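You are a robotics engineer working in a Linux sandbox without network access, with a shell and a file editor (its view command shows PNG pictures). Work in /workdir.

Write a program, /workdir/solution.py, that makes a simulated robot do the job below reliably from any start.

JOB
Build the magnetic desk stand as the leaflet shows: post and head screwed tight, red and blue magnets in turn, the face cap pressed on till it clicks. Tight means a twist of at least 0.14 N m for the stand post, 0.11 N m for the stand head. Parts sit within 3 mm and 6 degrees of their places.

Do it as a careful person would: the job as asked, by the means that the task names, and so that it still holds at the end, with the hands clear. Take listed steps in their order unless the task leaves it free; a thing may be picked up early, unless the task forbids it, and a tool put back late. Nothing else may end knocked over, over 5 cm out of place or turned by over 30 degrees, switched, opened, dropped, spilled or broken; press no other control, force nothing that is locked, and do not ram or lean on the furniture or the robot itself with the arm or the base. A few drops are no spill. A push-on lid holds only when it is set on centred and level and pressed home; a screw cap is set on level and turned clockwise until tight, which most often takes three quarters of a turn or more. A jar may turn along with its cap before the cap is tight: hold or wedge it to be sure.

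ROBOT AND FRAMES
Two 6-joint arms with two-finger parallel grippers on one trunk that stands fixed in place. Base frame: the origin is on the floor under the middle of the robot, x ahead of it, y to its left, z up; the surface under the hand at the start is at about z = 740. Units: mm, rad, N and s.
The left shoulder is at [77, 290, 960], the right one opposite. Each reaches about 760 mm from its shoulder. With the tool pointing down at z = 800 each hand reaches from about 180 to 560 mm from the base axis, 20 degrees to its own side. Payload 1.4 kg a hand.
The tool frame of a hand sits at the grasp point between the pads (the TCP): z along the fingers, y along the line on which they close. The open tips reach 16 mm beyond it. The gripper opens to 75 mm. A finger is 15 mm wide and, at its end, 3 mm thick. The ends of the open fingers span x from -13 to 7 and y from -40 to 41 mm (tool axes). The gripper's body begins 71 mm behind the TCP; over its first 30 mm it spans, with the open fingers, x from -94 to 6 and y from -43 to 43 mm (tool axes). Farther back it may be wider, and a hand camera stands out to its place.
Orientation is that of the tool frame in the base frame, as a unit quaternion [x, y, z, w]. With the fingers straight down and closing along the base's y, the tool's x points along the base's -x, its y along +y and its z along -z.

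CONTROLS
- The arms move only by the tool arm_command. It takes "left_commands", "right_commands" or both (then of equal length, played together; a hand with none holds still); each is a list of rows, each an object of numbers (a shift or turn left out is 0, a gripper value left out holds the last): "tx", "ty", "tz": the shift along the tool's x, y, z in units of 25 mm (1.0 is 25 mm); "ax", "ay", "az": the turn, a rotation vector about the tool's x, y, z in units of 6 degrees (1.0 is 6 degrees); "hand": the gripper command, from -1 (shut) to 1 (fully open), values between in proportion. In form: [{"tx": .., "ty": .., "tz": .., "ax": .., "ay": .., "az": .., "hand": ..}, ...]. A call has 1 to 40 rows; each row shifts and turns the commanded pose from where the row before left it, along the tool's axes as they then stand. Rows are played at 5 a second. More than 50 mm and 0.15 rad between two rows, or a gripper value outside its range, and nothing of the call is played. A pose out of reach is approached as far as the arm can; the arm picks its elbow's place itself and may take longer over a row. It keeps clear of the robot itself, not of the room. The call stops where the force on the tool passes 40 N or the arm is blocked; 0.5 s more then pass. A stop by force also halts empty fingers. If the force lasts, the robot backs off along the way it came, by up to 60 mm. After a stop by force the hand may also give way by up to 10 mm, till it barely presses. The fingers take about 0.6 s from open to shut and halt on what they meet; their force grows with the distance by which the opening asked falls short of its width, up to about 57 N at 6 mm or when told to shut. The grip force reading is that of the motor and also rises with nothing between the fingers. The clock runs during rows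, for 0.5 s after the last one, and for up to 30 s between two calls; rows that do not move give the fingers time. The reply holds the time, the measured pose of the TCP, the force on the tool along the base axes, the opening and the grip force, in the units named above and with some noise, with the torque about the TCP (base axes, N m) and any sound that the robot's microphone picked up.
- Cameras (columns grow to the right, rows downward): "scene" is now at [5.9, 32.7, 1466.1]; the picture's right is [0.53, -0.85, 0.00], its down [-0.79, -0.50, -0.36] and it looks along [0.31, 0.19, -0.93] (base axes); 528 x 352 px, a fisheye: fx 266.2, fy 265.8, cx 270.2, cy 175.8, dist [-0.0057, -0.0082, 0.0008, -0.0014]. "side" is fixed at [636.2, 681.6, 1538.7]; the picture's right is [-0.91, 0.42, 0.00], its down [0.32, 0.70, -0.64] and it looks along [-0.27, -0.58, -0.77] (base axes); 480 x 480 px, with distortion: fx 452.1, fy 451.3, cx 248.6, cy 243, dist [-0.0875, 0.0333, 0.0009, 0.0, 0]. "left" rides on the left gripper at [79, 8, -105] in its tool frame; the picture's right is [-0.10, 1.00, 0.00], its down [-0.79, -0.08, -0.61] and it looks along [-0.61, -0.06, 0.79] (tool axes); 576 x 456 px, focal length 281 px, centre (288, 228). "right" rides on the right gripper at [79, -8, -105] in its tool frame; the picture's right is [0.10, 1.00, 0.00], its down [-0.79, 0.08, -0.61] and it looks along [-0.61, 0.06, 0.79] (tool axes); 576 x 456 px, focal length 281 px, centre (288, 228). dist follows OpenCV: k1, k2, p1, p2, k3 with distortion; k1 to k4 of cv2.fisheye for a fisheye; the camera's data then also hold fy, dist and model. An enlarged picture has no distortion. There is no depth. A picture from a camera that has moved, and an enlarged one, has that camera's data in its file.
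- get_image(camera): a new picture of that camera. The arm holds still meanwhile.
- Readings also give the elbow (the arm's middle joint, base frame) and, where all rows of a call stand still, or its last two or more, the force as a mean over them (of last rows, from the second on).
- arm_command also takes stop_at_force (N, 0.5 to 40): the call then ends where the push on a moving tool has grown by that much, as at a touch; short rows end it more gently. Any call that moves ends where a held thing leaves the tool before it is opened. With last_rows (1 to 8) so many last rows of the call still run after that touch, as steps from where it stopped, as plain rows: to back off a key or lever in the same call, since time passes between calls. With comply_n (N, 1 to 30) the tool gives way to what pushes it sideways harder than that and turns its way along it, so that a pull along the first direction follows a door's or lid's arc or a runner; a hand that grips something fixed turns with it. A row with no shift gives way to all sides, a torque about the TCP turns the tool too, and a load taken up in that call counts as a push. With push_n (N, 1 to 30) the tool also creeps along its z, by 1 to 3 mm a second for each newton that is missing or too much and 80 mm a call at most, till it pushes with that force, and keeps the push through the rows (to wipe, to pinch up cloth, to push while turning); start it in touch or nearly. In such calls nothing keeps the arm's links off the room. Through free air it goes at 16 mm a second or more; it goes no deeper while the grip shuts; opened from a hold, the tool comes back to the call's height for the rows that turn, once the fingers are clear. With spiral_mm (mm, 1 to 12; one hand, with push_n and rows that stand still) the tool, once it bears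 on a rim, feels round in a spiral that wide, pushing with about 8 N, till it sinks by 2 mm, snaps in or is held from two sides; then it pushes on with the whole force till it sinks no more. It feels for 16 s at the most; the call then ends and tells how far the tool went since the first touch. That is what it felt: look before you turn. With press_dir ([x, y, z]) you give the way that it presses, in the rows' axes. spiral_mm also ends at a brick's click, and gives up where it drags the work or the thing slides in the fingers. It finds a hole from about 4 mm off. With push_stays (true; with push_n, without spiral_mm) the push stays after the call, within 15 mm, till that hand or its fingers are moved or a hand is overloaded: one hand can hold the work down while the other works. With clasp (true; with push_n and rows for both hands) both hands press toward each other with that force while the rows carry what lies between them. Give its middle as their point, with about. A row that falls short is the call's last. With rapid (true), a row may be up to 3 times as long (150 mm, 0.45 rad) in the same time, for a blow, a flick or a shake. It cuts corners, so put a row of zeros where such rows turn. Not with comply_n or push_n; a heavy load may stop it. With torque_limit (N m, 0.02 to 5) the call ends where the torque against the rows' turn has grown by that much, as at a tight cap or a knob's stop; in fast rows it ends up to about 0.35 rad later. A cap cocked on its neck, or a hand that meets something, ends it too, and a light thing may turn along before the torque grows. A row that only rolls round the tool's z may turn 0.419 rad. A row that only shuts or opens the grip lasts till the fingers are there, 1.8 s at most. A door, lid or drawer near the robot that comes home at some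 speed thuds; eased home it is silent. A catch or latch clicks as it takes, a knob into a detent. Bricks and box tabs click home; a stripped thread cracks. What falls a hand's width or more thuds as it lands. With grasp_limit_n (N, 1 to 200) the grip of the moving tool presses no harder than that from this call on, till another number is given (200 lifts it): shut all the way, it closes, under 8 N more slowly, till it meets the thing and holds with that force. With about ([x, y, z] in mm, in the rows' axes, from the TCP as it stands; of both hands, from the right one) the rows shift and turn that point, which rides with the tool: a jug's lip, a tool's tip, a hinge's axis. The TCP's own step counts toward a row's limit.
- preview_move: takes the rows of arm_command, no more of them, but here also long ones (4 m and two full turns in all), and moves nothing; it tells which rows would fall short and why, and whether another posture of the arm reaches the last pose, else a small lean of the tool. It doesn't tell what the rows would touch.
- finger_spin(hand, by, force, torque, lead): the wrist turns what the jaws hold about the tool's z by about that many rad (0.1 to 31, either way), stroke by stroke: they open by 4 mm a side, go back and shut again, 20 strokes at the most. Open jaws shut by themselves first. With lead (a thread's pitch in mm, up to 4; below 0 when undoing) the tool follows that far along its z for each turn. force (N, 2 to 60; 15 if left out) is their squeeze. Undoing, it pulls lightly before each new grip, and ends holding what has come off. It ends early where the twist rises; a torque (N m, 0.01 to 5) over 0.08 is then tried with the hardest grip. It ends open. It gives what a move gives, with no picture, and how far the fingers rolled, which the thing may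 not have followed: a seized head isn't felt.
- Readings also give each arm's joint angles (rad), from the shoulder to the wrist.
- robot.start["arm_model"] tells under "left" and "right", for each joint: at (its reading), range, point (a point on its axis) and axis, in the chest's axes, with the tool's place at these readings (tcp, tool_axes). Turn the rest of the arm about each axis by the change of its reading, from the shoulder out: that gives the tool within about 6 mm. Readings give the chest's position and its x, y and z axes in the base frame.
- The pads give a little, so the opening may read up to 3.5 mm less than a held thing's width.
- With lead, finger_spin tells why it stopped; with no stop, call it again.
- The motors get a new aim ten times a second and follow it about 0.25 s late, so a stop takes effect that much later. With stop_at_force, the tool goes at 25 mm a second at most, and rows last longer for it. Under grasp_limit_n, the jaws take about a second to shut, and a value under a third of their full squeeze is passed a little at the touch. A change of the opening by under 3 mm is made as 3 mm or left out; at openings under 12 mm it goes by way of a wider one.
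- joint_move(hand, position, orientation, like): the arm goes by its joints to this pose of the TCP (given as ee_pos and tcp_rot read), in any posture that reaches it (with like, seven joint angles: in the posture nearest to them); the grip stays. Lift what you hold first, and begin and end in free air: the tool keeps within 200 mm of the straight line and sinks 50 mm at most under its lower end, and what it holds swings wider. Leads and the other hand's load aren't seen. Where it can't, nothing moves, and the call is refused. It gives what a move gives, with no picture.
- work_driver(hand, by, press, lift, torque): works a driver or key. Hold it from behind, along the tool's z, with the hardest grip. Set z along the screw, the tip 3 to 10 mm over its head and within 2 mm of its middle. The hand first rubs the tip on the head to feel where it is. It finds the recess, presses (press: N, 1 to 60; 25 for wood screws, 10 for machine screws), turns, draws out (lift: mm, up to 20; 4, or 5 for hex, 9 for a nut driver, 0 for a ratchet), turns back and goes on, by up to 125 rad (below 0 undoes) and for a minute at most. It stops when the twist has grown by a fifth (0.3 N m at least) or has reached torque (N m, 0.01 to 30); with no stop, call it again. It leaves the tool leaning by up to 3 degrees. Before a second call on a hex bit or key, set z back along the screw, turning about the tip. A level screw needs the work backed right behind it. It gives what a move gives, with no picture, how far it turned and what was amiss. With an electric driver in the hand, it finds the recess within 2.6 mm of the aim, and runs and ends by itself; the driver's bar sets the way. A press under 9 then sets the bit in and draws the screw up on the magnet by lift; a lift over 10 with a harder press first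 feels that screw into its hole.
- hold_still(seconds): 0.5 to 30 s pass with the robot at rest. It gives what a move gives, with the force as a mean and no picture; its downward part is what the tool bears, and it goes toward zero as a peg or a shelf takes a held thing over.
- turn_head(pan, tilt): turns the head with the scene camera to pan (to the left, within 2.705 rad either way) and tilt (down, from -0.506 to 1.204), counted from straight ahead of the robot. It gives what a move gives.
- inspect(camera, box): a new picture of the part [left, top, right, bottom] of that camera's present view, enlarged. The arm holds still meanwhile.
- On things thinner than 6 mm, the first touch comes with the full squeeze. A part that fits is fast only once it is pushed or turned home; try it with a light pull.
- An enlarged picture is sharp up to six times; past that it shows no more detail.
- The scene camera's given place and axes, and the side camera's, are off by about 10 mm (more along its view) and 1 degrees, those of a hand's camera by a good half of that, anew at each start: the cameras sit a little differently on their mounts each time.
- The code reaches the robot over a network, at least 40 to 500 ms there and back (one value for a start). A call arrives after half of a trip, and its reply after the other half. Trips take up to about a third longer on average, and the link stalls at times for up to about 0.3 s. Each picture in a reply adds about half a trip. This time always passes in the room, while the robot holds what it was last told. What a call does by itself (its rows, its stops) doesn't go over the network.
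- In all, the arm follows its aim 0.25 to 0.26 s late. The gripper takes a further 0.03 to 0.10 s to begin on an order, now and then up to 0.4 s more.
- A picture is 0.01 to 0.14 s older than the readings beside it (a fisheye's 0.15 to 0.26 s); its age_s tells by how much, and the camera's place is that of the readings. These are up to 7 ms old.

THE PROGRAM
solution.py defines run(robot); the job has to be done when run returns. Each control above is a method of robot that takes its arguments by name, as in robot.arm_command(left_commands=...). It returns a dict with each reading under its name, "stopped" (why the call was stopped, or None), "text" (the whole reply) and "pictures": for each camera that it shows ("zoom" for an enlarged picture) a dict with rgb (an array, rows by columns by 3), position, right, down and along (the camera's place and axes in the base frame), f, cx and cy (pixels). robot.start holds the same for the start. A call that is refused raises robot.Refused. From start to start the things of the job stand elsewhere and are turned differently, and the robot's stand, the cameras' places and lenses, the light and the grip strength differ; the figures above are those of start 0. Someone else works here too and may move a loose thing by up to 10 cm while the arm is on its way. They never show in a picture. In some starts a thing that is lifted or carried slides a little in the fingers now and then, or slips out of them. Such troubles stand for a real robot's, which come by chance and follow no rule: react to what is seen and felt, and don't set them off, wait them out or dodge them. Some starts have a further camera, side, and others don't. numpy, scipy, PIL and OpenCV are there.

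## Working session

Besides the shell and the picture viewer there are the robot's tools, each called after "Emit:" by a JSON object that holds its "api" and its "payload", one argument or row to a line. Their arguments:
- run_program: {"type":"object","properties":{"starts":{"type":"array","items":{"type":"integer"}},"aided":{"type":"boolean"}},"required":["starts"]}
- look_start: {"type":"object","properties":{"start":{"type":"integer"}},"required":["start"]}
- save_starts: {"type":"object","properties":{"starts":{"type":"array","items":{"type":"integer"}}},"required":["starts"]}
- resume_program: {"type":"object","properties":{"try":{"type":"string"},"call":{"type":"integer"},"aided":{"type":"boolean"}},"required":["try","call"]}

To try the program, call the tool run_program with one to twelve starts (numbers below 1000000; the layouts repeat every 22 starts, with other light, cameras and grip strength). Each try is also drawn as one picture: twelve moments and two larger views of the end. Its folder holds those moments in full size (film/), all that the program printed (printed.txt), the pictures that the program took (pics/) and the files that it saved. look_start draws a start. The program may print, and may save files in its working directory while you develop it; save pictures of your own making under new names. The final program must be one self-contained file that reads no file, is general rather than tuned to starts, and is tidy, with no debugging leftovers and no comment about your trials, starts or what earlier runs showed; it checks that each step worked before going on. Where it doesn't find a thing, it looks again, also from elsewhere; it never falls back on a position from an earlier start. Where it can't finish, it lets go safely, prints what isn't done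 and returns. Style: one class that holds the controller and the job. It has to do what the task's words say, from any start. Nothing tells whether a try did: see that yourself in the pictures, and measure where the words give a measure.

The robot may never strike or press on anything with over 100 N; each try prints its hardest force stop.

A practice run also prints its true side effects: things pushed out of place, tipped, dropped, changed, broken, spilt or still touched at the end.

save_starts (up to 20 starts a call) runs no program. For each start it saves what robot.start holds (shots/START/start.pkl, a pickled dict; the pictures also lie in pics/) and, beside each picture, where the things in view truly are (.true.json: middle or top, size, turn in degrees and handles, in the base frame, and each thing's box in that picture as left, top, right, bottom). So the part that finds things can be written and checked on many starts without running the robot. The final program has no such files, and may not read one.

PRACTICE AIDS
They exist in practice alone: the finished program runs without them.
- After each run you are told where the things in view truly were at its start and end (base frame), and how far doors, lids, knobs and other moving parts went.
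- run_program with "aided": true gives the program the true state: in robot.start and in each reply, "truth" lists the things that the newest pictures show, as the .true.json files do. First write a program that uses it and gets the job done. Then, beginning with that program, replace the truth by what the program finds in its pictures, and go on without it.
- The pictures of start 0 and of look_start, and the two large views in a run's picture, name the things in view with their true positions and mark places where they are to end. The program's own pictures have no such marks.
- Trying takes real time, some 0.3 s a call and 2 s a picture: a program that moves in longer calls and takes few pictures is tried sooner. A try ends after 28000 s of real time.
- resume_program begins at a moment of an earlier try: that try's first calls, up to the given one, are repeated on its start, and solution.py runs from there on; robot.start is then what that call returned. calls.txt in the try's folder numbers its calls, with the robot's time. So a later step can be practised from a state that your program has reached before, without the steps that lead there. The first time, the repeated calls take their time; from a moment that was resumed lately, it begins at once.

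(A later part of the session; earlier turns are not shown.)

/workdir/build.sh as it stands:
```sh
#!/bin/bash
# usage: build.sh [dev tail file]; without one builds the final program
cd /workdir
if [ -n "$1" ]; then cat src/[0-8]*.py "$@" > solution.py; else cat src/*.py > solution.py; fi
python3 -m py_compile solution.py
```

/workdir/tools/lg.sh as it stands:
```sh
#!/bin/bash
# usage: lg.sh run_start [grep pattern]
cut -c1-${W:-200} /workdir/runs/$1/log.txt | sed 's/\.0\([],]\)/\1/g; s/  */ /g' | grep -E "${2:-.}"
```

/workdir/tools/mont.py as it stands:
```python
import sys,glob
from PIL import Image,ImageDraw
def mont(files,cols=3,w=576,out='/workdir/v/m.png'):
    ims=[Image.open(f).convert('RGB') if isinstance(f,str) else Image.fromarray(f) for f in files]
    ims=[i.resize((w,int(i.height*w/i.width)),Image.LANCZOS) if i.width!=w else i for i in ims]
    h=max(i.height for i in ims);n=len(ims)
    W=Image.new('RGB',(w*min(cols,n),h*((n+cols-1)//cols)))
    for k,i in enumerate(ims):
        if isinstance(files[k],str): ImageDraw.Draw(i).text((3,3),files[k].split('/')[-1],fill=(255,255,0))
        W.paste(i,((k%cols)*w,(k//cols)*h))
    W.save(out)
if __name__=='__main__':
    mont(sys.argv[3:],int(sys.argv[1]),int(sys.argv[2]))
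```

Emit:
{"api": "run_program", "payload": {
  "starts": [412,413,414,415,416,417,418,419,420,421,431,432]
}}

```text
start 412: the program ran to its end; ended at 1826 s after 910 calls; force stops 0; side effects: none; picture: runs/054_start412/film.png
truly, at the start (base frame, mm): ballast weight middle [245.0, 135.0, 759.0], turned -87.0 degrees; ballast weight middle [310.0, 135.0, 759.0], turned -94.0 degrees; foot cover middle [389.0, 311.0, 764.0], turned -31.0 degrees; trim ring middle [265.0, 265.0, 757.0], turned -90.0 degrees; red magnet middle [222.0, -95.0, 758.0], turned 101.0 degrees; blue magnet middle [479.0, -48.0, 758.0], turned -162.0 degrees; red magnet middle [347.0, -133.0, 758.0], turned 59.0 degrees; blue magnet middle [326.0, -248.0, 758.0], turned 17.0 degrees; red magnet middle [300.0, -266.0, 758.0], turned -90.0 degrees; blue magnet middle [240.0, -266.0, 758.0], turned -90.0 degrees; stand post middle [415.0, 135.0, 800.0], turned -90.0 degrees; stand head middle [446.0, -104.0, 763.0], turned 77.0 degrees; face cap middle [461.0, -299.0, 760.0], turned -174.0 degrees; stand foot middle [380.0, 0.0, 780.0], turned -90.0 degrees; desk stand pallet middle [340.0, 0.0, 751.0], turned -90.0 degrees; desk stand leaflet middle [638.0, 128.0, 873.0], turned -94.0 degrees
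truly, at the end (base frame, mm): ballast weight middle [399.0, -1.0, 763.0], turned -96.0 degrees; ballast weight middle [354.0, 4.0, 763.0], turned -97.0 degrees; foot cover middle [376.0, 2.0, 774.0], turned -70.0 degrees; trim ring middle [376.0, 2.0, 792.0], turned -89.0 degrees; red magnet middle [393.0, -6.0, 907.0], turned 54.0 degrees; blue magnet middle [360.0, 9.0, 907.0], turned -127.0 degrees; red magnet middle [375.0, 20.0, 907.0], turned 74.0 degrees; blue magnet middle [378.0, -16.0, 907.0], turned 21.0 degrees; red magnet middle [362.0, -9.0, 907.0], turned -64.0 degrees; blue magnet middle [392.0, 12.0, 907.0], turned -43.0 degrees; stand post middle [376.0, 2.0, 845.0], turned -129.0 degrees; stand head middle [376.0, 2.0, 894.0], turned 65.0 degrees; face cap middle [376.0, 2.0, 909.0], turned -135.0 degrees; blue t-shirt middle [507.0, 603.0, 784.0], its own corners (two of the hem, then the upper outer ends) [[413.0, 595.0, 743.0], [517.0, 621.0, 742.0], [426.0, 478.0, 752.0], [439.0, 662.0, 741.0]], the middle of its top edge [616.0, 571.0, 744.0], 12% lying open
The desk stand is built.

start 413: the program ran to its end; ended at 1684 s after 882 calls; force stops 0; side effects: none; picture: runs/054_start413/film.png
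truly, at the start (base frame, mm): ballast weight middle [295.0, 235.0, 759.0], turned -87.0 degrees; ballast weight middle [360.0, 235.0, 759.0], turned -94.0 degrees; foot cover middle [409.0, 425.0, 764.0], turned 5.0 degrees; trim ring middle [315.0, 365.0, 757.0], turned -90.0 degrees; red magnet middle [405.0, -80.0, 758.0], turned -45.0 degrees; blue magnet middle [242.0, 162.0, 758.0], turned 111.0 degrees; red magnet middle [563.0, -53.0, 746.0], turned 141.0 degrees; blue magnet middle [298.0, -35.0, 758.0], turned -172.0 degrees; red magnet middle [350.0, -166.0, 758.0], turned -90.0 degrees; blue magnet middle [290.0, -166.0, 758.0], turned -90.0 degrees; stand post middle [465.0, 235.0, 800.0], turned -90.0 degrees; stand head middle [465.0, -35.0, 763.0], turned -90.0 degrees; face cap middle [484.0, -172.0, 760.0], turned -54.0 degrees; desk stand pallet middle [390.0, 100.0, 751.0], turned -90.0 degrees; stand foot middle [430.0, 100.0, 780.0], turned -90.0 degrees; desk stand leaflet middle [701.0, 38.0, 873.0], turned -95.0 degrees
truly, at the end (base frame, mm): ballast weight middle [405.0, 101.0, 763.0], turned -95.0 degrees; ballast weight middle [451.0, 97.0, 763.0], turned -95.0 degrees; foot cover middle [428.0, 99.0, 774.0], turned -58.0 degrees; trim ring middle [428.0, 99.0, 792.0], turned -151.0 degrees; red magnet middle [416.0, 112.0, 907.0], turned -20.0 degrees; blue magnet middle [433.0, 116.0, 907.0], turned 165.0 degrees; red magnet middle [446.0, 103.0, 907.0], turned 141.0 degrees; blue magnet middle [441.0, 87.0, 907.0], turned -67.0 degrees; red magnet middle [424.0, 82.0, 907.0], turned -55.0 degrees; blue magnet middle [411.0, 94.0, 907.0], turned -105.0 degrees; stand post middle [429.0, 99.0, 845.0], turned -125.0 degrees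; stand head middle [429.0, 99.0, 894.0], turned -76.0 degrees; face cap middle [429.0, 99.0, 909.0], turned -25.0 degrees
The desk stand is built.

start 414: the program ran to its end; ended at 2049 s after 1070 calls; force stops 0; side effects: none; picture: runs/054_start414/film.png
truly, at the start (base frame, mm): ballast weight middle [295.0, 135.0, 759.0], turned -87.0 degrees; ballast weight middle [360.0, 135.0, 759.0], turned -94.0 degrees; foot cover middle [435.0, 303.0, 764.0], turned -15.0 degrees; trim ring middle [315.0, 265.0, 757.0], turned -90.0 degrees; red magnet middle [411.0, -179.0, 758.0], turned 71.0 degrees; blue magnet middle [522.0, 63.0, 758.0], turned -13.0 degrees; red magnet middle [324.0, -184.0, 758.0], turned 61.0 degrees; blue magnet middle [243.0, -149.0, 758.0], turned 64.0 degrees; red magnet middle [350.0, -266.0, 758.0], turned -90.0 degrees; blue magnet middle [290.0, -266.0, 758.0], turned -90.0 degrees; stand post middle [465.0, 135.0, 800.0], turned -90.0 degrees; stand head middle [527.0, -174.0, 763.0], turned -68.0 degrees; face cap middle [500.0, -302.0, 760.0], turned 121.0 degrees; desk stand pallet middle [390.0, 0.0, 751.0], turned -90.0 degrees; stand foot middle [430.0, 0.0, 780.0], turned -90.0 degrees; blue t-shirt middle [557.0, 603.0, 784.0], its own corners (two of the hem, then the upper outer ends) [[463.0, 595.0, 743.0], [567.0, 621.0, 742.0], [476.0, 478.0, 752.0], [489.0, 662.0, 741.0]], the middle of its top edge [666.0, 571.0, 744.0], 12% lying open
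truly, at the end (base frame, mm): ballast weight middle [400.0, 4.0, 763.0], turned -96.0 degrees; ballast weight middle [446.0, 0.0, 763.0], turned -96.0 degrees; foot cover middle [423.0, 2.0, 774.0], turned -69.0 degrees; trim ring middle [423.0, 2.0, 792.0], turned -122.0 degrees; red magnet middle [408.0, 12.0, 907.0], turned 100.0 degrees; blue magnet middle [424.0, 20.0, 907.0], turned 14.0 degrees; red magnet middle [439.0, 10.0, 907.0], turned 79.0 degrees; blue magnet middle [408.0, -7.0, 907.0], turned 79.0 degrees; red magnet middle [424.0, -15.0, 907.0], turned -46.0 degrees; blue magnet middle [439.0, -7.0, 907.0], turned 15.0 degrees; stand post middle [423.0, 2.0, 845.0], turned -131.0 degrees; stand head middle [423.0, 2.0, 894.0], turned -61.0 degrees; face cap middle [423.0, 2.0, 909.0], turned 153.0 degrees; blue t-shirt middle [557.0, 603.0, 784.0], its own corners (two of the hem, then the upper outer ends) [[463.0, 595.0, 743.0], [567.0, 621.0, 742.0], [476.0, 478.0, 752.0], [489.0, 662.0, 741.0]], the middle of its top edge [666.0, 571.0, 744.0], 12% lying open
The desk stand is built.

start 415: the program ran to its end; ended at 2067 s after 950 calls; force stops 0; side effects: none; picture: runs/054_start415/film.png
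truly, at the start (base frame, mm): ballast weight middle [345.0, 235.0, 759.0], turned -87.0 degrees; ballast weight middle [410.0, 235.0, 759.0], turned -94.0 degrees; foot cover middle [527.0, 412.0, 764.0], turned 5.0 degrees; trim ring middle [365.0, 365.0, 757.0], turned -90.0 degrees; red magnet middle [583.0, -66.0, 758.0], turned 171.0 degrees; blue magnet middle [304.0, 82.0, 758.0], turned 86.0 degrees; red magnet middle [295.0, 2.0, 758.0], turned 144.0 degrees; blue magnet middle [380.0, -59.0, 758.0], turned 40.0 degrees; red magnet middle [400.0, -166.0, 758.0], turned -90.0 degrees; blue magnet middle [340.0, -166.0, 758.0], turned -90.0 degrees; stand post middle [515.0, 235.0, 800.0], turned -90.0 degrees; stand head middle [484.0, -110.0, 763.0], turned -133.0 degrees; face cap middle [538.0, -205.0, 760.0], turned 61.0 degrees; desk stand pallet middle [440.0, 100.0, 751.0], turned -90.0 degrees; stand foot middle [480.0, 100.0, 780.0], turned -90.0 degrees
truly, at the end (base frame, mm): ballast weight middle [451.0, 105.0, 763.0], turned -96.0 degrees; ballast weight middle [496.0, 100.0, 763.0], turned -96.0 degrees; foot cover middle [474.0, 102.0, 774.0], turned -42.0 degrees; trim ring middle [474.0, 102.0, 792.0], turned -155.0 degrees; red magnet middle [489.0, 91.0, 907.0], turned 152.0 degrees; blue magnet middle [472.0, 84.0, 907.0], turned 121.0 degrees; red magnet middle [476.0, 120.0, 907.0], turned 169.0 degrees; blue magnet middle [460.0, 113.0, 907.0], turned 136.0 degrees; red magnet middle [457.0, 95.0, 907.0], turned -71.0 degrees; blue magnet middle [491.0, 110.0, 907.0], turned -92.0 degrees; stand post middle [474.0, 102.0, 845.0], turned -129.0 degrees; stand head middle [474.0, 102.0, 894.0], turned -126.0 degrees; face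 cap middle [474.0, 102.0, 909.0], turned 100.0 degrees
The desk stand is built.

start 416: the program ran to its end; ended at 2285 s after 1030 calls; force stops 0; side effects: none; picture: runs/054_start416/film.png
truly, at the start (base frame, mm): ballast weight middle [395.0, 135.0, 759.0], turned -87.0 degrees; ballast weight middle [460.0, 135.0, 759.0], turned -94.0 degrees; foot cover middle [520.0, 355.0, 764.0], turned -154.0 degrees; trim ring middle [415.0, 265.0, 757.0], turned -90.0 degrees; red magnet middle [393.0, -25.0, 758.0], turned 155.0 degrees; blue magnet middle [627.0, -116.0, 758.0], turned -15.0 degrees; red magnet middle [614.0, -4.0, 758.0], turned -123.0 degrees; blue magnet middle [359.0, -30.0, 758.0], turned -148.0 degrees; red magnet middle [450.0, -266.0, 758.0], turned -90.0 degrees; blue magnet middle [390.0, -266.0, 758.0], turned -90.0 degrees; stand post middle [565.0, 135.0, 800.0], turned -90.0 degrees; stand head middle [476.0, -133.0, 763.0], turned 68.0 degrees; face cap middle [600.0, -313.0, 760.0], turned -65.0 degrees; desk stand pallet middle [490.0, 0.0, 751.0], turned -90.0 degrees; stand foot middle [530.0, 0.0, 780.0], turned -90.0 degrees
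truly, at the end (base frame, mm): ballast weight middle [492.0, -1.0, 763.0], turned -105.0 degrees; ballast weight middle [536.0, -13.0, 763.0], turned -105.0 degrees; foot cover middle [515.0, -7.0, 774.0], turned 131.0 degrees; trim ring middle [515.0, -7.0, 792.0], turned -134.0 degrees; red magnet middle [515.0, -25.0, 907.0], turned 163.0 degrees; blue magnet middle [515.0, 11.0, 907.0], turned -43.0 degrees; red magnet middle [499.0, 1.0, 907.0], turned -131.0 degrees; blue magnet middle [500.0, -17.0, 907.0], turned -157.0 degrees; red magnet middle [530.0, 2.0, 907.0], turned -57.0 degrees; blue magnet middle [531.0, -16.0, 907.0], turned -28.0 degrees; stand post middle [515.0, -7.0, 845.0], turned -129.0 degrees; stand head middle [515.0, -7.0, 894.0], turned 62.0 degrees; face cap middle [515.0, -7.0, 909.0], turned -28.0 degrees
The desk stand is built.

start 417: the program ran to its end; ended at 2075 s after 917 calls; force stops 0; side effects: none; picture: runs/054_start417/film.png
truly, at the start (base frame, mm): ballast weight middle [395.0, 85.0, 759.0], turned -87.0 degrees; ballast weight middle [460.0, 85.0, 759.0], turned -94.0 degrees; foot cover middle [546.0, 289.0, 764.0], turned 12.0 degrees; trim ring middle [415.0, 215.0, 757.0], turned -90.0 degrees; red magnet middle [348.0, -168.0, 758.0], turned 98.0 degrees; blue magnet middle [487.0, -201.0, 758.0], turned 139.0 degrees; red magnet middle [395.0, -115.0, 758.0], turned -49.0 degrees; blue magnet middle [552.0, -130.0, 758.0], turned 76.0 degrees; red magnet middle [450.0, -316.0, 758.0], turned -90.0 degrees; blue magnet middle [390.0, -316.0, 758.0], turned -90.0 degrees; stand post middle [565.0, 85.0, 800.0], turned -90.0 degrees; stand head middle [374.0, -49.0, 763.0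], turned 178.0 degrees; face cap middle [565.0, -315.0, 760.0], turned -90.0 degrees; desk stand pallet middle [490.0, -50.0, 751.0], turned -90.0 degrees; stand foot middle [530.0, -50.0, 780.0], turned -90.0 degrees; blue t-shirt middle [657.0, 553.0, 784.0], its own corners (two of the hem, then the upper outer ends) [[563.0, 545.0, 743.0], [667.0, 571.0, 742.0], [576.0, 428.0, 752.0], [589.0, 612.0, 741.0]], the middle of its top edge [766.0, 521.0, 744.0], 12% lying open
truly, at the end (base frame, mm): ballast weight middle [567.0, -50.0, 763.0], turned -109.0 degrees; ballast weight middle [524.0, -35.0, 763.0], turned -109.0 degrees; foot cover middle [545.0, -43.0, 774.0], turned -46.0 degrees; trim ring middle [546.0, -43.0, 792.0], turned -128.0 degrees; red magnet middle [537.0, -59.0, 907.0], turned 103.0 degrees; blue magnet middle [555.0, -58.0, 907.0], turned 153.0 degrees; red magnet middle [536.0, -28.0, 907.0], turned -45.0 degrees; blue magnet middle [554.0, -27.0, 907.0], turned 79.0 degrees; red magnet middle [564.0, -42.0, 907.0], turned -66.0 degrees; blue magnet middle [528.0, -43.0, 907.0], turned -45.0 degrees; stand post middle [546.0, -43.0, 845.0], turned -132.0 degrees; stand head middle [546.0, -43.0, 894.0], turned 153.0 degrees; face cap middle [546.0, -43.0, 909.0], turned -61.0 degrees
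The desk stand is built.

start 418: the program ran to its end; ended at 1684 s after 921 calls; force stops 0; side effects: none; picture: runs/054_start418/film.png
truly, at the start (base frame, mm): ballast weight middle [345.0, 185.0, 759.0], turned -87.0 degrees; ballast weight middle [410.0, 185.0, 759.0], turned -94.0 degrees; foot cover middle [530.0, 374.0, 764.0], turned -153.0 degrees; trim ring middle [365.0, 315.0, 757.0], turned -90.0 degrees; red magnet middle [608.0, 64.0, 746.0], turned 130.0 degrees; blue magnet middle [437.0, -108.0, 758.0], turned 151.0 degrees; red magnet middle [411.0, -69.0, 758.0], turned 22.0 degrees; blue magnet middle [298.0, -106.0, 758.0], turned -90.0 degrees; red magnet middle [400.0, -216.0, 758.0], turned -90.0 degrees; blue magnet middle [340.0, -216.0, 758.0], turned -90.0 degrees; stand post middle [515.0, 185.0, 800.0], turned -90.0 degrees; stand head middle [543.0, -94.0, 763.0], turned 141.0 degrees; face cap middle [572.0, -243.0, 760.0], turned -43.0 degrees; desk stand pallet middle [440.0, 50.0, 751.0], turned -90.0 degrees; stand foot middle [480.0, 50.0, 780.0], turned -90.0 degrees
truly, at the end (base frame, mm): ballast weight middle [451.0, 52.0, 763.0], turned -97.0 degrees; ballast weight middle [497.0, 45.0, 763.0], turned -98.0 degrees; foot cover middle [475.0, 48.0, 774.0], turned 164.0 degrees; trim ring middle [475.0, 48.0, 792.0], turned -136.0 degrees; red magnet middle [492.0, 43.0, 907.0], turned 132.0 degrees; blue magnet middle [479.0, 31.0, 907.0], turned -155.0 degrees; red magnet middle [471.0, 66.0, 907.0], turned 46.0 degrees; blue magnet middle [457.0, 54.0, 907.0], turned -123.0 degrees; red magnet middle [462.0, 36.0, 907.0], turned -60.0 degrees; blue magnet middle [488.0, 60.0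, 907.0], turned -79.0 degrees; stand post middle [475.0, 48.0, 845.0], turned -130.0 degrees; stand head middle [475.0, 48.0, 894.0], turned 133.0 degrees; face cap middle [475.0, 48.0, 909.0], turned -13.0 degrees
The desk stand is built.

start 419: the program ran to its end; ended at 1786 s after 939 calls; force stops 0; side effects: none; picture: runs/054_start419/film.png
truly, at the start (base frame, mm): ballast weight middle [345.0, 235.0, 759.0], turned -87.0 degrees; ballast weight middle [410.0, 235.0, 759.0], turned -94.0 degrees; foot cover middle [512.0, 409.0, 764.0], turned 100.0 degrees; trim ring middle [365.0, 365.0, 757.0], turned -90.0 degrees; red magnet middle [337.0, -135.0, 758.0], turned -90.0 degrees; blue magnet middle [433.0, -108.0, 758.0], turned 5.0 degrees; red magnet middle [556.0, 24.0, 758.0], turned 118.0 degrees; blue magnet middle [478.0, -124.0, 758.0], turned -85.0 degrees; red magnet middle [400.0, -166.0, 758.0], turned -90.0 degrees; blue magnet middle [340.0, -166.0, 758.0], turned -90.0 degrees; stand post middle [515.0, 235.0, 800.0], turned -90.0 degrees; stand head middle [541.0, -53.0, 763.0], turned -108.0 degrees; face cap middle [565.0, -218.0, 760.0], turned 143.0 degrees; desk stand pallet middle [440.0, 100.0, 751.0], turned -90.0 degrees; stand foot middle [480.0, 100.0, 780.0], turned -90.0 degrees
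truly, at the end (base frame, mm): ballast weight middle [494.0, 101.0, 763.0], turned -97.0 degrees; ballast weight middle [449.0, 108.0, 763.0], turned -97.0 degrees; foot cover middle [471.0, 104.0, 774.0], turned 53.0 degrees; trim ring middle [472.0, 104.0, 792.0], turned -137.0 degrees; red magnet middle [486.0, 114.0, 907.0], turned -54.0 degrees; blue magnet middle [457.0, 93.0, 907.0], turned -1.0 degrees; red magnet middle [473.0, 86.0, 907.0], turned 98.0 degrees; blue magnet middle [488.0, 97.0, 907.0], turned -140.0 degrees; red magnet middle [456.0, 111.0, 907.0], turned -53.0 degrees; blue magnet middle [470.0, 122.0, 907.0], turned -24.0 degrees; stand post middle [472.0, 104.0, 845.0], turned -129.0 degrees; stand head middle [472.0, 104.0, 894.0], turned -114.0 degrees; face cap middle [472.0, 104.0, 909.0], turned 175.0 degrees
The desk stand is built.

start 420: the program ran to its end; ended at 2008 s after 1000 calls; force stops 0; side effects: none; picture: runs/054_start420/film.png
truly, at the start (base frame, mm): ballast weight middle [295.0, 235.0, 759.0], turned -87.0 degrees; ballast weight middle [360.0, 235.0, 759.0], turned -94.0 degrees; foot cover middle [409.0, 428.0, 764.0], turned -118.0 degrees; trim ring middle [315.0, 365.0, 757.0], turned -90.0 degrees; red magnet middle [442.0, 176.0, 758.0], turned 128.0 degrees; blue magnet middle [247.0, 145.0, 758.0], turned -106.0 degrees; red magnet middle [299.0, -120.0, 758.0], turned -17.0 degrees; blue magnet middle [261.0, 15.0, 758.0], turned -84.0 degrees; red magnet middle [350.0, -166.0, 758.0], turned -90.0 degrees; blue magnet middle [290.0, -166.0, 758.0], turned -90.0 degrees; stand post middle [465.0, 235.0, 800.0], turned -90.0 degrees; stand head middle [221.0,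 80.0, 755.0], turned 62.0 degrees; face cap middle [465.0, -165.0, 760.0], turned -90.0 degrees; desk stand pallet middle [390.0, 100.0, 751.0], turned -90.0 degrees; stand foot middle [430.0, 100.0, 780.0], turned -90.0 degrees
truly, at the end (base frame, mm): ballast weight middle [399.0, 106.0, 763.0], turned -97.0 degrees; ballast weight middle [445.0, 101.0, 763.0], turned -97.0 degrees; foot cover middle [423.0, 104.0, 774.0], turned 175.0 degrees; trim ring middle [423.0, 103.0, 792.0], turned -137.0 degrees; red magnet middle [434.0, 117.0, 907.0], turned 94.0 degrees; blue magnet middle [412.0, 88.0, 907.0], turned -61.0 degrees; red magnet middle [430.0, 86.0, 907.0], turned 8.0 degrees; blue magnet middle [440.0, 101.0, 907.0], turned -121.0 degrees; red magnet middle [405.0, 105.0, 907.0], turned -66.0 degrees; blue magnet middle [416.0, 120.0, 907.0], turned -5.0 degrees; stand post middle [423.0, 103.0, 845.0], turned -121.0 degrees; stand head middle [423.0, 103.0, 894.0], turned -37.0 degrees; face cap middle [423.0, 103.0, 909.0], turned -61.0 degrees
The desk stand is built.

start 421: the program ran to its end; ended at 1756 s after 920 calls; force stops 0; side effects: none; picture: runs/054_start421/film.png
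truly, at the start (base frame, mm): ballast weight middle [345.0, 135.0, 759.0], turned -87.0 degrees; ballast weight middle [410.0, 135.0, 759.0], turned -94.0 degrees; foot cover middle [478.0, 293.0, 764.0], turned 71.0 degrees; trim ring middle [365.0, 265.0, 757.0], turned -90.0 degrees; red magnet middle [585.0, 34.0, 758.0], turned 152.0 degrees; blue magnet middle [335.0, 34.0, 758.0], turned 154.0 degrees; red magnet middle [508.0, -72.0, 758.0], turned -45.0 degrees; blue magnet middle [431.0, -132.0, 758.0], turned 158.0 degrees; red magnet middle [400.0, -266.0, 758.0], turned -90.0 degrees; blue magnet middle [340.0, -266.0, 758.0], turned -90.0 degrees; stand post middle [515.0, 135.0, 800.0], turned -90.0 degrees; stand head middle [486.0, -217.0, 763.0], turned 93.0 degrees; face cap middle [547.0, -291.0, 760.0], turned -90.0 degrees; desk stand pallet middle [440.0, 0.0, 751.0], turned -90.0 degrees; stand foot middle [480.0, 0.0, 780.0], turned -90.0 degrees; blue t-shirt middle [606.0, 603.0, 784.0], its own corners (two of the hem, then the upper outer ends) [[513.0, 595.0, 743.0], [617.0, 621.0, 742.0], [526.0, 478.0, 752.0], [538.0, 662.0, 741.0]], the middle of its top edge [716.0, 572.0, 744.0], 12% lying open
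truly, at the end (base frame, mm): ballast weight middle [508.0, -7.0, 763.0], turned -97.0 degrees; ballast weight middle [462.0, -3.0, 763.0], turned -97.0 degrees; foot cover middle [485.0, -5.0, 774.0], turned 31.0 degrees; trim ring middle [485.0, -5.0, 792.0], turned -122.0 degrees; red magnet middle [483.0, -22.0, 907.0], turned 155.0 degrees; blue magnet middle [469.0, -13.0, 907.0], turned 128.0 degrees; red magnet middle [502.0, 2.0, 907.0], turned -37.0 degrees; blue magnet middle [488.0, 13.0, 907.0], turned -159.0 degrees; red magnet middle [471.0, 6.0, 907.0], turned -57.0 degrees; stand post middle [486.0, -5.0, 845.0], turned -117.0 degrees; stand head middle [486.0, -5.0, 894.0], turned 113.0 degrees; face cap middle [486.0, -5.0, 909.0], turned -63.0 degrees
The desk stand is built.

start 431: the program ran to its end; ended at 2226 s after 1025 calls; force stops 0; side effects: none; picture: runs/054_start431/film.png
truly, at the start (base frame, mm): ballast weight middle [395.0, 235.0, 759.0], turned -87.0 degrees; ballast weight middle [460.0, 235.0, 759.0], turned -94.0 degrees; foot cover middle [534.0, 410.0, 764.0], turned 35.0 degrees; trim ring middle [415.0, 365.0, 757.0], turned -90.0 degrees; red magnet middle [613.0, -61.0, 758.0], turned -76.0 degrees; blue magnet middle [657.0, 29.0, 746.0], turned -169.0 degrees; red magnet middle [626.0, -32.0, 758.0], turned 173.0 degrees; blue magnet middle [486.0, -58.0, 758.0], turned 108.0 degrees; red magnet middle [450.0, -166.0, 758.0], turned -90.0 degrees; blue magnet middle [390.0, -166.0, 758.0], turned -90.0 degrees; stand post middle [565.0, 235.0, 800.0], turned -90.0 degrees; stand head middle [389.0, -94.0, 763.0], turned -161.0 degrees; face cap middle [588.0, -209.0, 760.0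], turned -140.0 degrees; desk stand pallet middle [490.0, 100.0, 751.0], turned -90.0 degrees; stand foot middle [530.0, 100.0, 780.0], turned -90.0 degrees
truly, at the end (base frame, mm): ballast weight middle [503.0, 95.0, 763.0], turned -97.0 degrees; ballast weight middle [548.0, 90.0, 763.0], turned -97.0 degrees; foot cover middle [525.0, 93.0, 774.0], turned -13.0 degrees; trim ring middle [526.0, 92.0, 792.0], turned -137.0 degrees; red magnet middle [533.0, 109.0, 907.0], turned -67.0 degrees; blue magnet middle [519.0, 76.0, 907.0], turned 159.0 degrees; red magnet middle [508.0, 90.0, 907.0], turned 178.0 degrees; blue magnet middle [515.0, 107.0, 907.0], turned -162.0 degrees; red magnet middle [537.0, 78.0, 907.0], turned -59.0 degrees; blue magnet middle [544.0, 95.0, 907.0], turned -102.0 degrees; stand post middle [526.0, 92.0, 845.0], turned -132.0 degrees; stand head middle [526.0, 92.0, 894.0], turned -142.0 degrees; face cap middle [526.0, 92.0, 909.0], turned -118.0 degrees
The desk stand is built.

start 432: the program ran to its end; ended at 2192 s after 1061 calls; force stops 0; side effects: none; picture: runs/054_start432/film.png
truly, at the start (base frame, mm): ballast weight middle [295.0, 135.0, 759.0], turned -87.0 degrees; ballast weight middle [360.0, 135.0, 759.0], turned -94.0 degrees; foot cover middle [444.0, 309.0, 764.0], turned 135.0 degrees; trim ring middle [315.0, 265.0, 757.0], turned -90.0 degrees; red magnet middle [539.0, -224.0, 758.0], turned 158.0 degrees; blue magnet middle [570.0, -237.0, 746.0], turned -83.0 degrees; red magnet middle [318.0, -147.0, 758.0], turned 61.0 degrees; blue magnet middle [226.0, -58.0, 746.0], turned 89.0 degrees; red magnet middle [350.0, -266.0, 758.0], turned -90.0 degrees;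 blue magnet middle [290.0, -266.0, 758.0], turned -90.0 degrees; stand post middle [465.0, 135.0, 800.0], turned -90.0 degrees; stand head middle [422.0, -144.0, 763.0], turned -18.0 degrees; face cap middle [513.0, -315.0, 760.0], turned 124.0 degrees; desk stand pallet middle [390.0, 0.0, 751.0], turned -90.0 degrees; stand foot middle [430.0, 0.0, 780.0], turned -90.0 degrees
truly, at the end (base frame, mm): ballast weight middle [408.0, 0.0, 763.0], turned -97.0 degrees; ballast weight middle [453.0, -7.0, 763.0], turned -97.0 degrees; foot cover middle [431.0, -4.0, 774.0], turned 87.0 degrees; trim ring middle [430.0, -3.0, 792.0], turned -132.0 degrees; red magnet middle [428.0, -21.0, 907.0], turned 179.0 degrees; blue magnet middle [414.0, -10.0, 907.0], turned 31.0 degrees; red magnet middle [417.0, 7.0, 907.0], turned 73.0 degrees; blue magnet middle [433.0, 15.0, 907.0], turned 96.0 degrees; red magnet middle [447.0, 3.0, 907.0], turned -49.0 degrees; blue magnet middle [445.0, -15.0, 907.0], turned 11.0 degrees; stand post middle [431.0, -4.0, 845.0], turned -128.0 degrees; stand head middle [431.0, -4.0, 894.0], turned -8.0 degrees; face cap middle [431.0, -4.0, 909.0], turned -177.0 degrees; blue t-shirt middle [557.0, 603.0, 784.0], its own corners (two of the hem, then the upper outer ends) [[463.0, 595.0, 743.0], [567.0, 621.0, 742.0], [476.0, 478.0, 752.0], [489.0, 662.0, 741.0]], the middle of its top edge [666.0, 571.0, 744.0], 12% lying open
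The desk stand is built.
```

```bash
cd /workdir && ./build.sh; for d in runs/054_start*; do echo "== $d"; W=200 tools/lg.sh ${d#runs/} 'TROUBLE|NOFIT|thud|crack'; done; W=200 tools/lg.sh 054_start421 | sed -n '/BUILT 10/,$p' | grep -v watch
```

```text
== runs/054_start412
NOFIT ballast left [ 1.9 -1.5 -0.2 -0. 0. -0.1]
== runs/054_start413
== runs/054_start414
TROUBLE the arm did not get there: stopped in row 10 (left hand): the held thing left the tool; the commanded pose is now the measured one v33 ballast 0.77
TROUBLE the arm did not get there: stopped in row 10 (left hand): the held thing left the tool; the commanded pose is now the measured one v37 ballast 0.95
TROUBLE the arm did not get there: stopped in row 8 (right hand): the held thing left the tool; the commanded pose is now the measured one v118 red 0.72
NOFIT red right [-0.8 0. -0.1 7. 0. 0. ]
== runs/054_start415
== runs/054_start416
TROUBLE the ballast is not where it was v23 ballast 0.39
NOFIT blue right [ 6. -0.7 3.8 -0.1 -90. -0. ]
== runs/054_start417
== runs/054_start418
== runs/054_start419
TROUBLE the ballast is not where it was v24 ballast 0.19
== runs/054_start420
TROUBLE the blue is not where it was v121 red 0.40
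== runs/054_start421
== runs/054_start431
NOFIT blue left [ 1.4 -2.7 -0. -0. -0.1 0. ]
== runs/054_start432
NOFIT blue right [-0.2 0.3 0.1 -0. -0. -0. ]
BUILT 10 blue # 828
 see v134 red 0.77 red 0.29 [ 338. -278.89 752.03] tilt 0.05
 see v135 red 0.67 [ 338.3 -278.92 752. ] tilt 0.03
PICK blue right cost 23.28 pitch 25 lean 0 at [ 338. -278. 752.] calls 17 open 10.80 grasp [ 5.83 0. 23.15] # 850
 wiggle 1 blue sank 3.3 of 1.6 [-3.7, -1, 3.8]
 release blue z 147.2 [-4.1, -3.4, 1.1]
SITS True blue v140 stand 0.58 head 0.78 red 0.63 [ 0.26 0.1 0.62 0.12 -0.42 0. ] foot [486.32 -15.5 ] 178.15 []
BUILT 11 blue # 871
SITS True red v141 stand 0.60 head 0.76 red 0.75 [-0.06 0.4 0.37 -0.17 -0.69 -0. ] foot [485.26 -14.35] 178.17 []
SITS True red v142 stand 0.63 head 0.79 red 0.78 [-0.07 0.27 -0.05 0.04 -0.02 0. ] foot [485.22 -14.35] 178.31 []
SITS True red v143 stand 0.63 head 0.78 red 0.77 [-0.04 0.37 0.35 -0.46 -0.46 0. ] foot [485.31 -14.32] 178.33 []
SITS True blue v144 stand 0.68 head 0.79 red 0.78 [ 0.2 -0.53 0.22 0.22 -0.23 -0. ] foot [485.26 -14.36] 178.31 []
SITS True blue v145 stand 0.70 head 0.79 red 0.73 [ 0.38 0.01 0.28 -0.02 0.21 0.01] foot [485.24 -14.38] 178.34 []
SITS True blue v146 stand 0.76 head 0.79 red 0.68 [ 0.28 -0.09 0.1 0.14 0.17 -0. ] foot [485.24 -14.4 ] 178.33 []
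 see v147 cap 0.65 [ 548.57 -305.55 751.98] tilt 0.15
 see v148 cap 0.64 [ 548.3 -305.97 752.02] tilt 0.13
PICK cap right cost 5.81 pitch 25 lean 0 at [ 544. -303. 752.] calls 7 open 57.60 grasp [ 5.1 0. 20.65] # 889
 release cap z 147.6 [-4.7, -2.4, 0.4]
SITS True cap v152 stand 0.76 head 0.82 cap 0.69 [-0.07 0.17 0.06 0.02 0.27 0. ] foot [487.77 -17.3 ] 178.25 []
strokes 0.00 left [ 40. 13.44 -86.56]
strokes 4.00 right [ 30. 78.48 -11.52]
 !call 916 arm_command None ['heard: snap']
PRESSED 12 [[0.3, 0.5, 7.1], [-1.3, -0.8, 11.5], [-0.2, -0.1, 17.8]] v153 stand 0.74 head 0.80
BUILT 12 cap # 918
END 920
lag [0.16 1.3 0.89 0.78 0.85 0.81] [0.22 1.31 1.02 0.73 0.87 0.77] kick [1. 2.69 2. 1.28 1.66 1.3 1. 2.48 2. 1.58 0.97 1.3 ]
```

```bash
cd /workdir && d=runs/054_start421; ls $d/film | tail -4; python3 tools/mont.py 3 480 $d/v/146.jpg $d/v/149.jpg $d/v/150.jpg $d/v/151.jpg $d/v/153.jpg $d/film/$(ls $d/film | tail -1)
```

```text
08_937s.png
09_1159s.png
10_1432s.png
11_1756s.png
```

View /workdir/v/m.png

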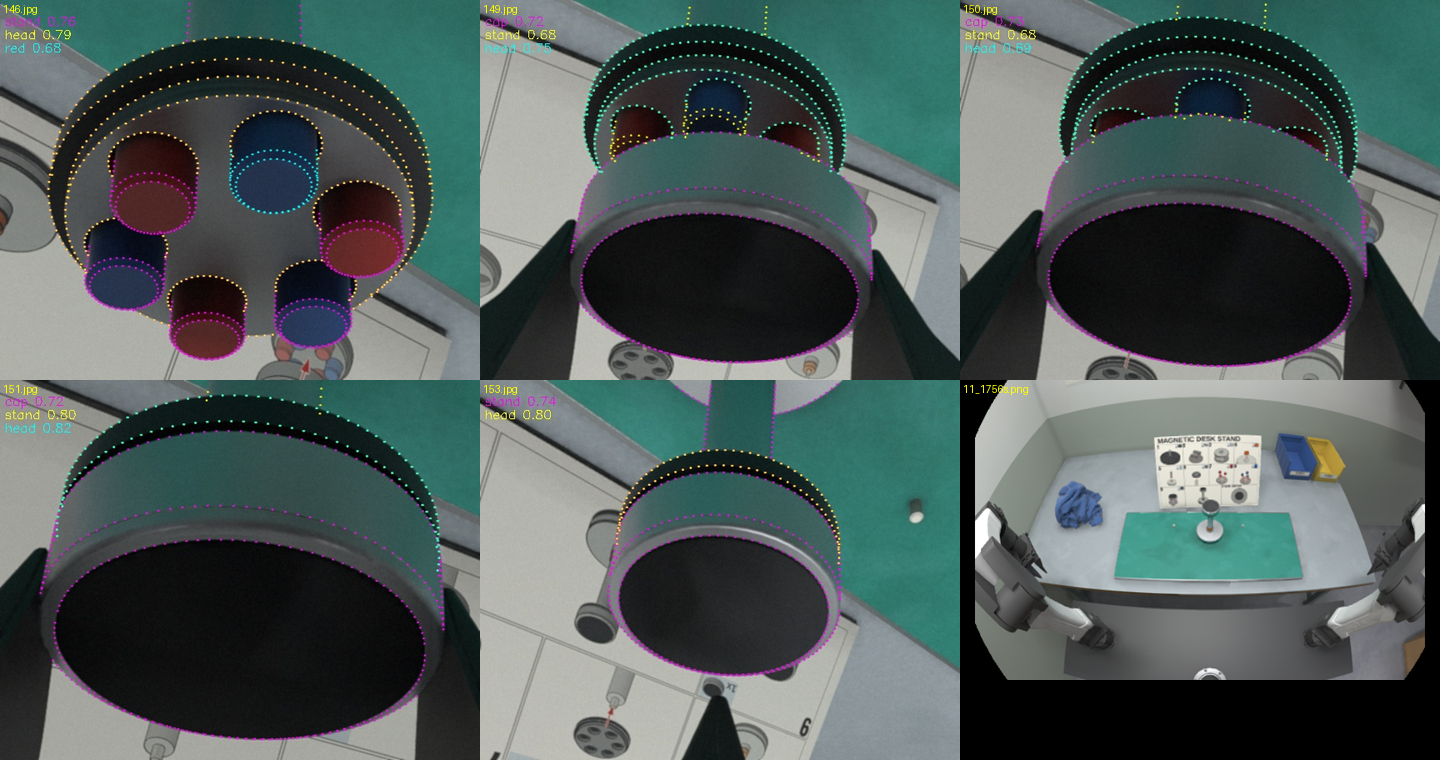

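```bash
cd /workdir && ./build.sh && cmp solution.py <(cat src/*.py) && mkdir -p backup_054 && cp -r src solution.py backup_054/ && grep -nE "open\(|pickle|truth|say\(|import os|import sys" solution.py; grep -n "print(" solution.py; grep -c "^class " solution.py; md5sum solution.py
```

```text
1784:    def room_to_open(self, hand):
1797:        self.let_go(hand, self.room_to_open(hand), 25)
2047:            print("Stopped because %s." % trouble)
2049:        print("Not done: %s." % ", ".join(left) if left else "The desk stand is built.")
2054:                print("The hands are not clear: %s." % trouble)
1
c7ab31b354364c5cc54ae647bff49be3  solution.py
```

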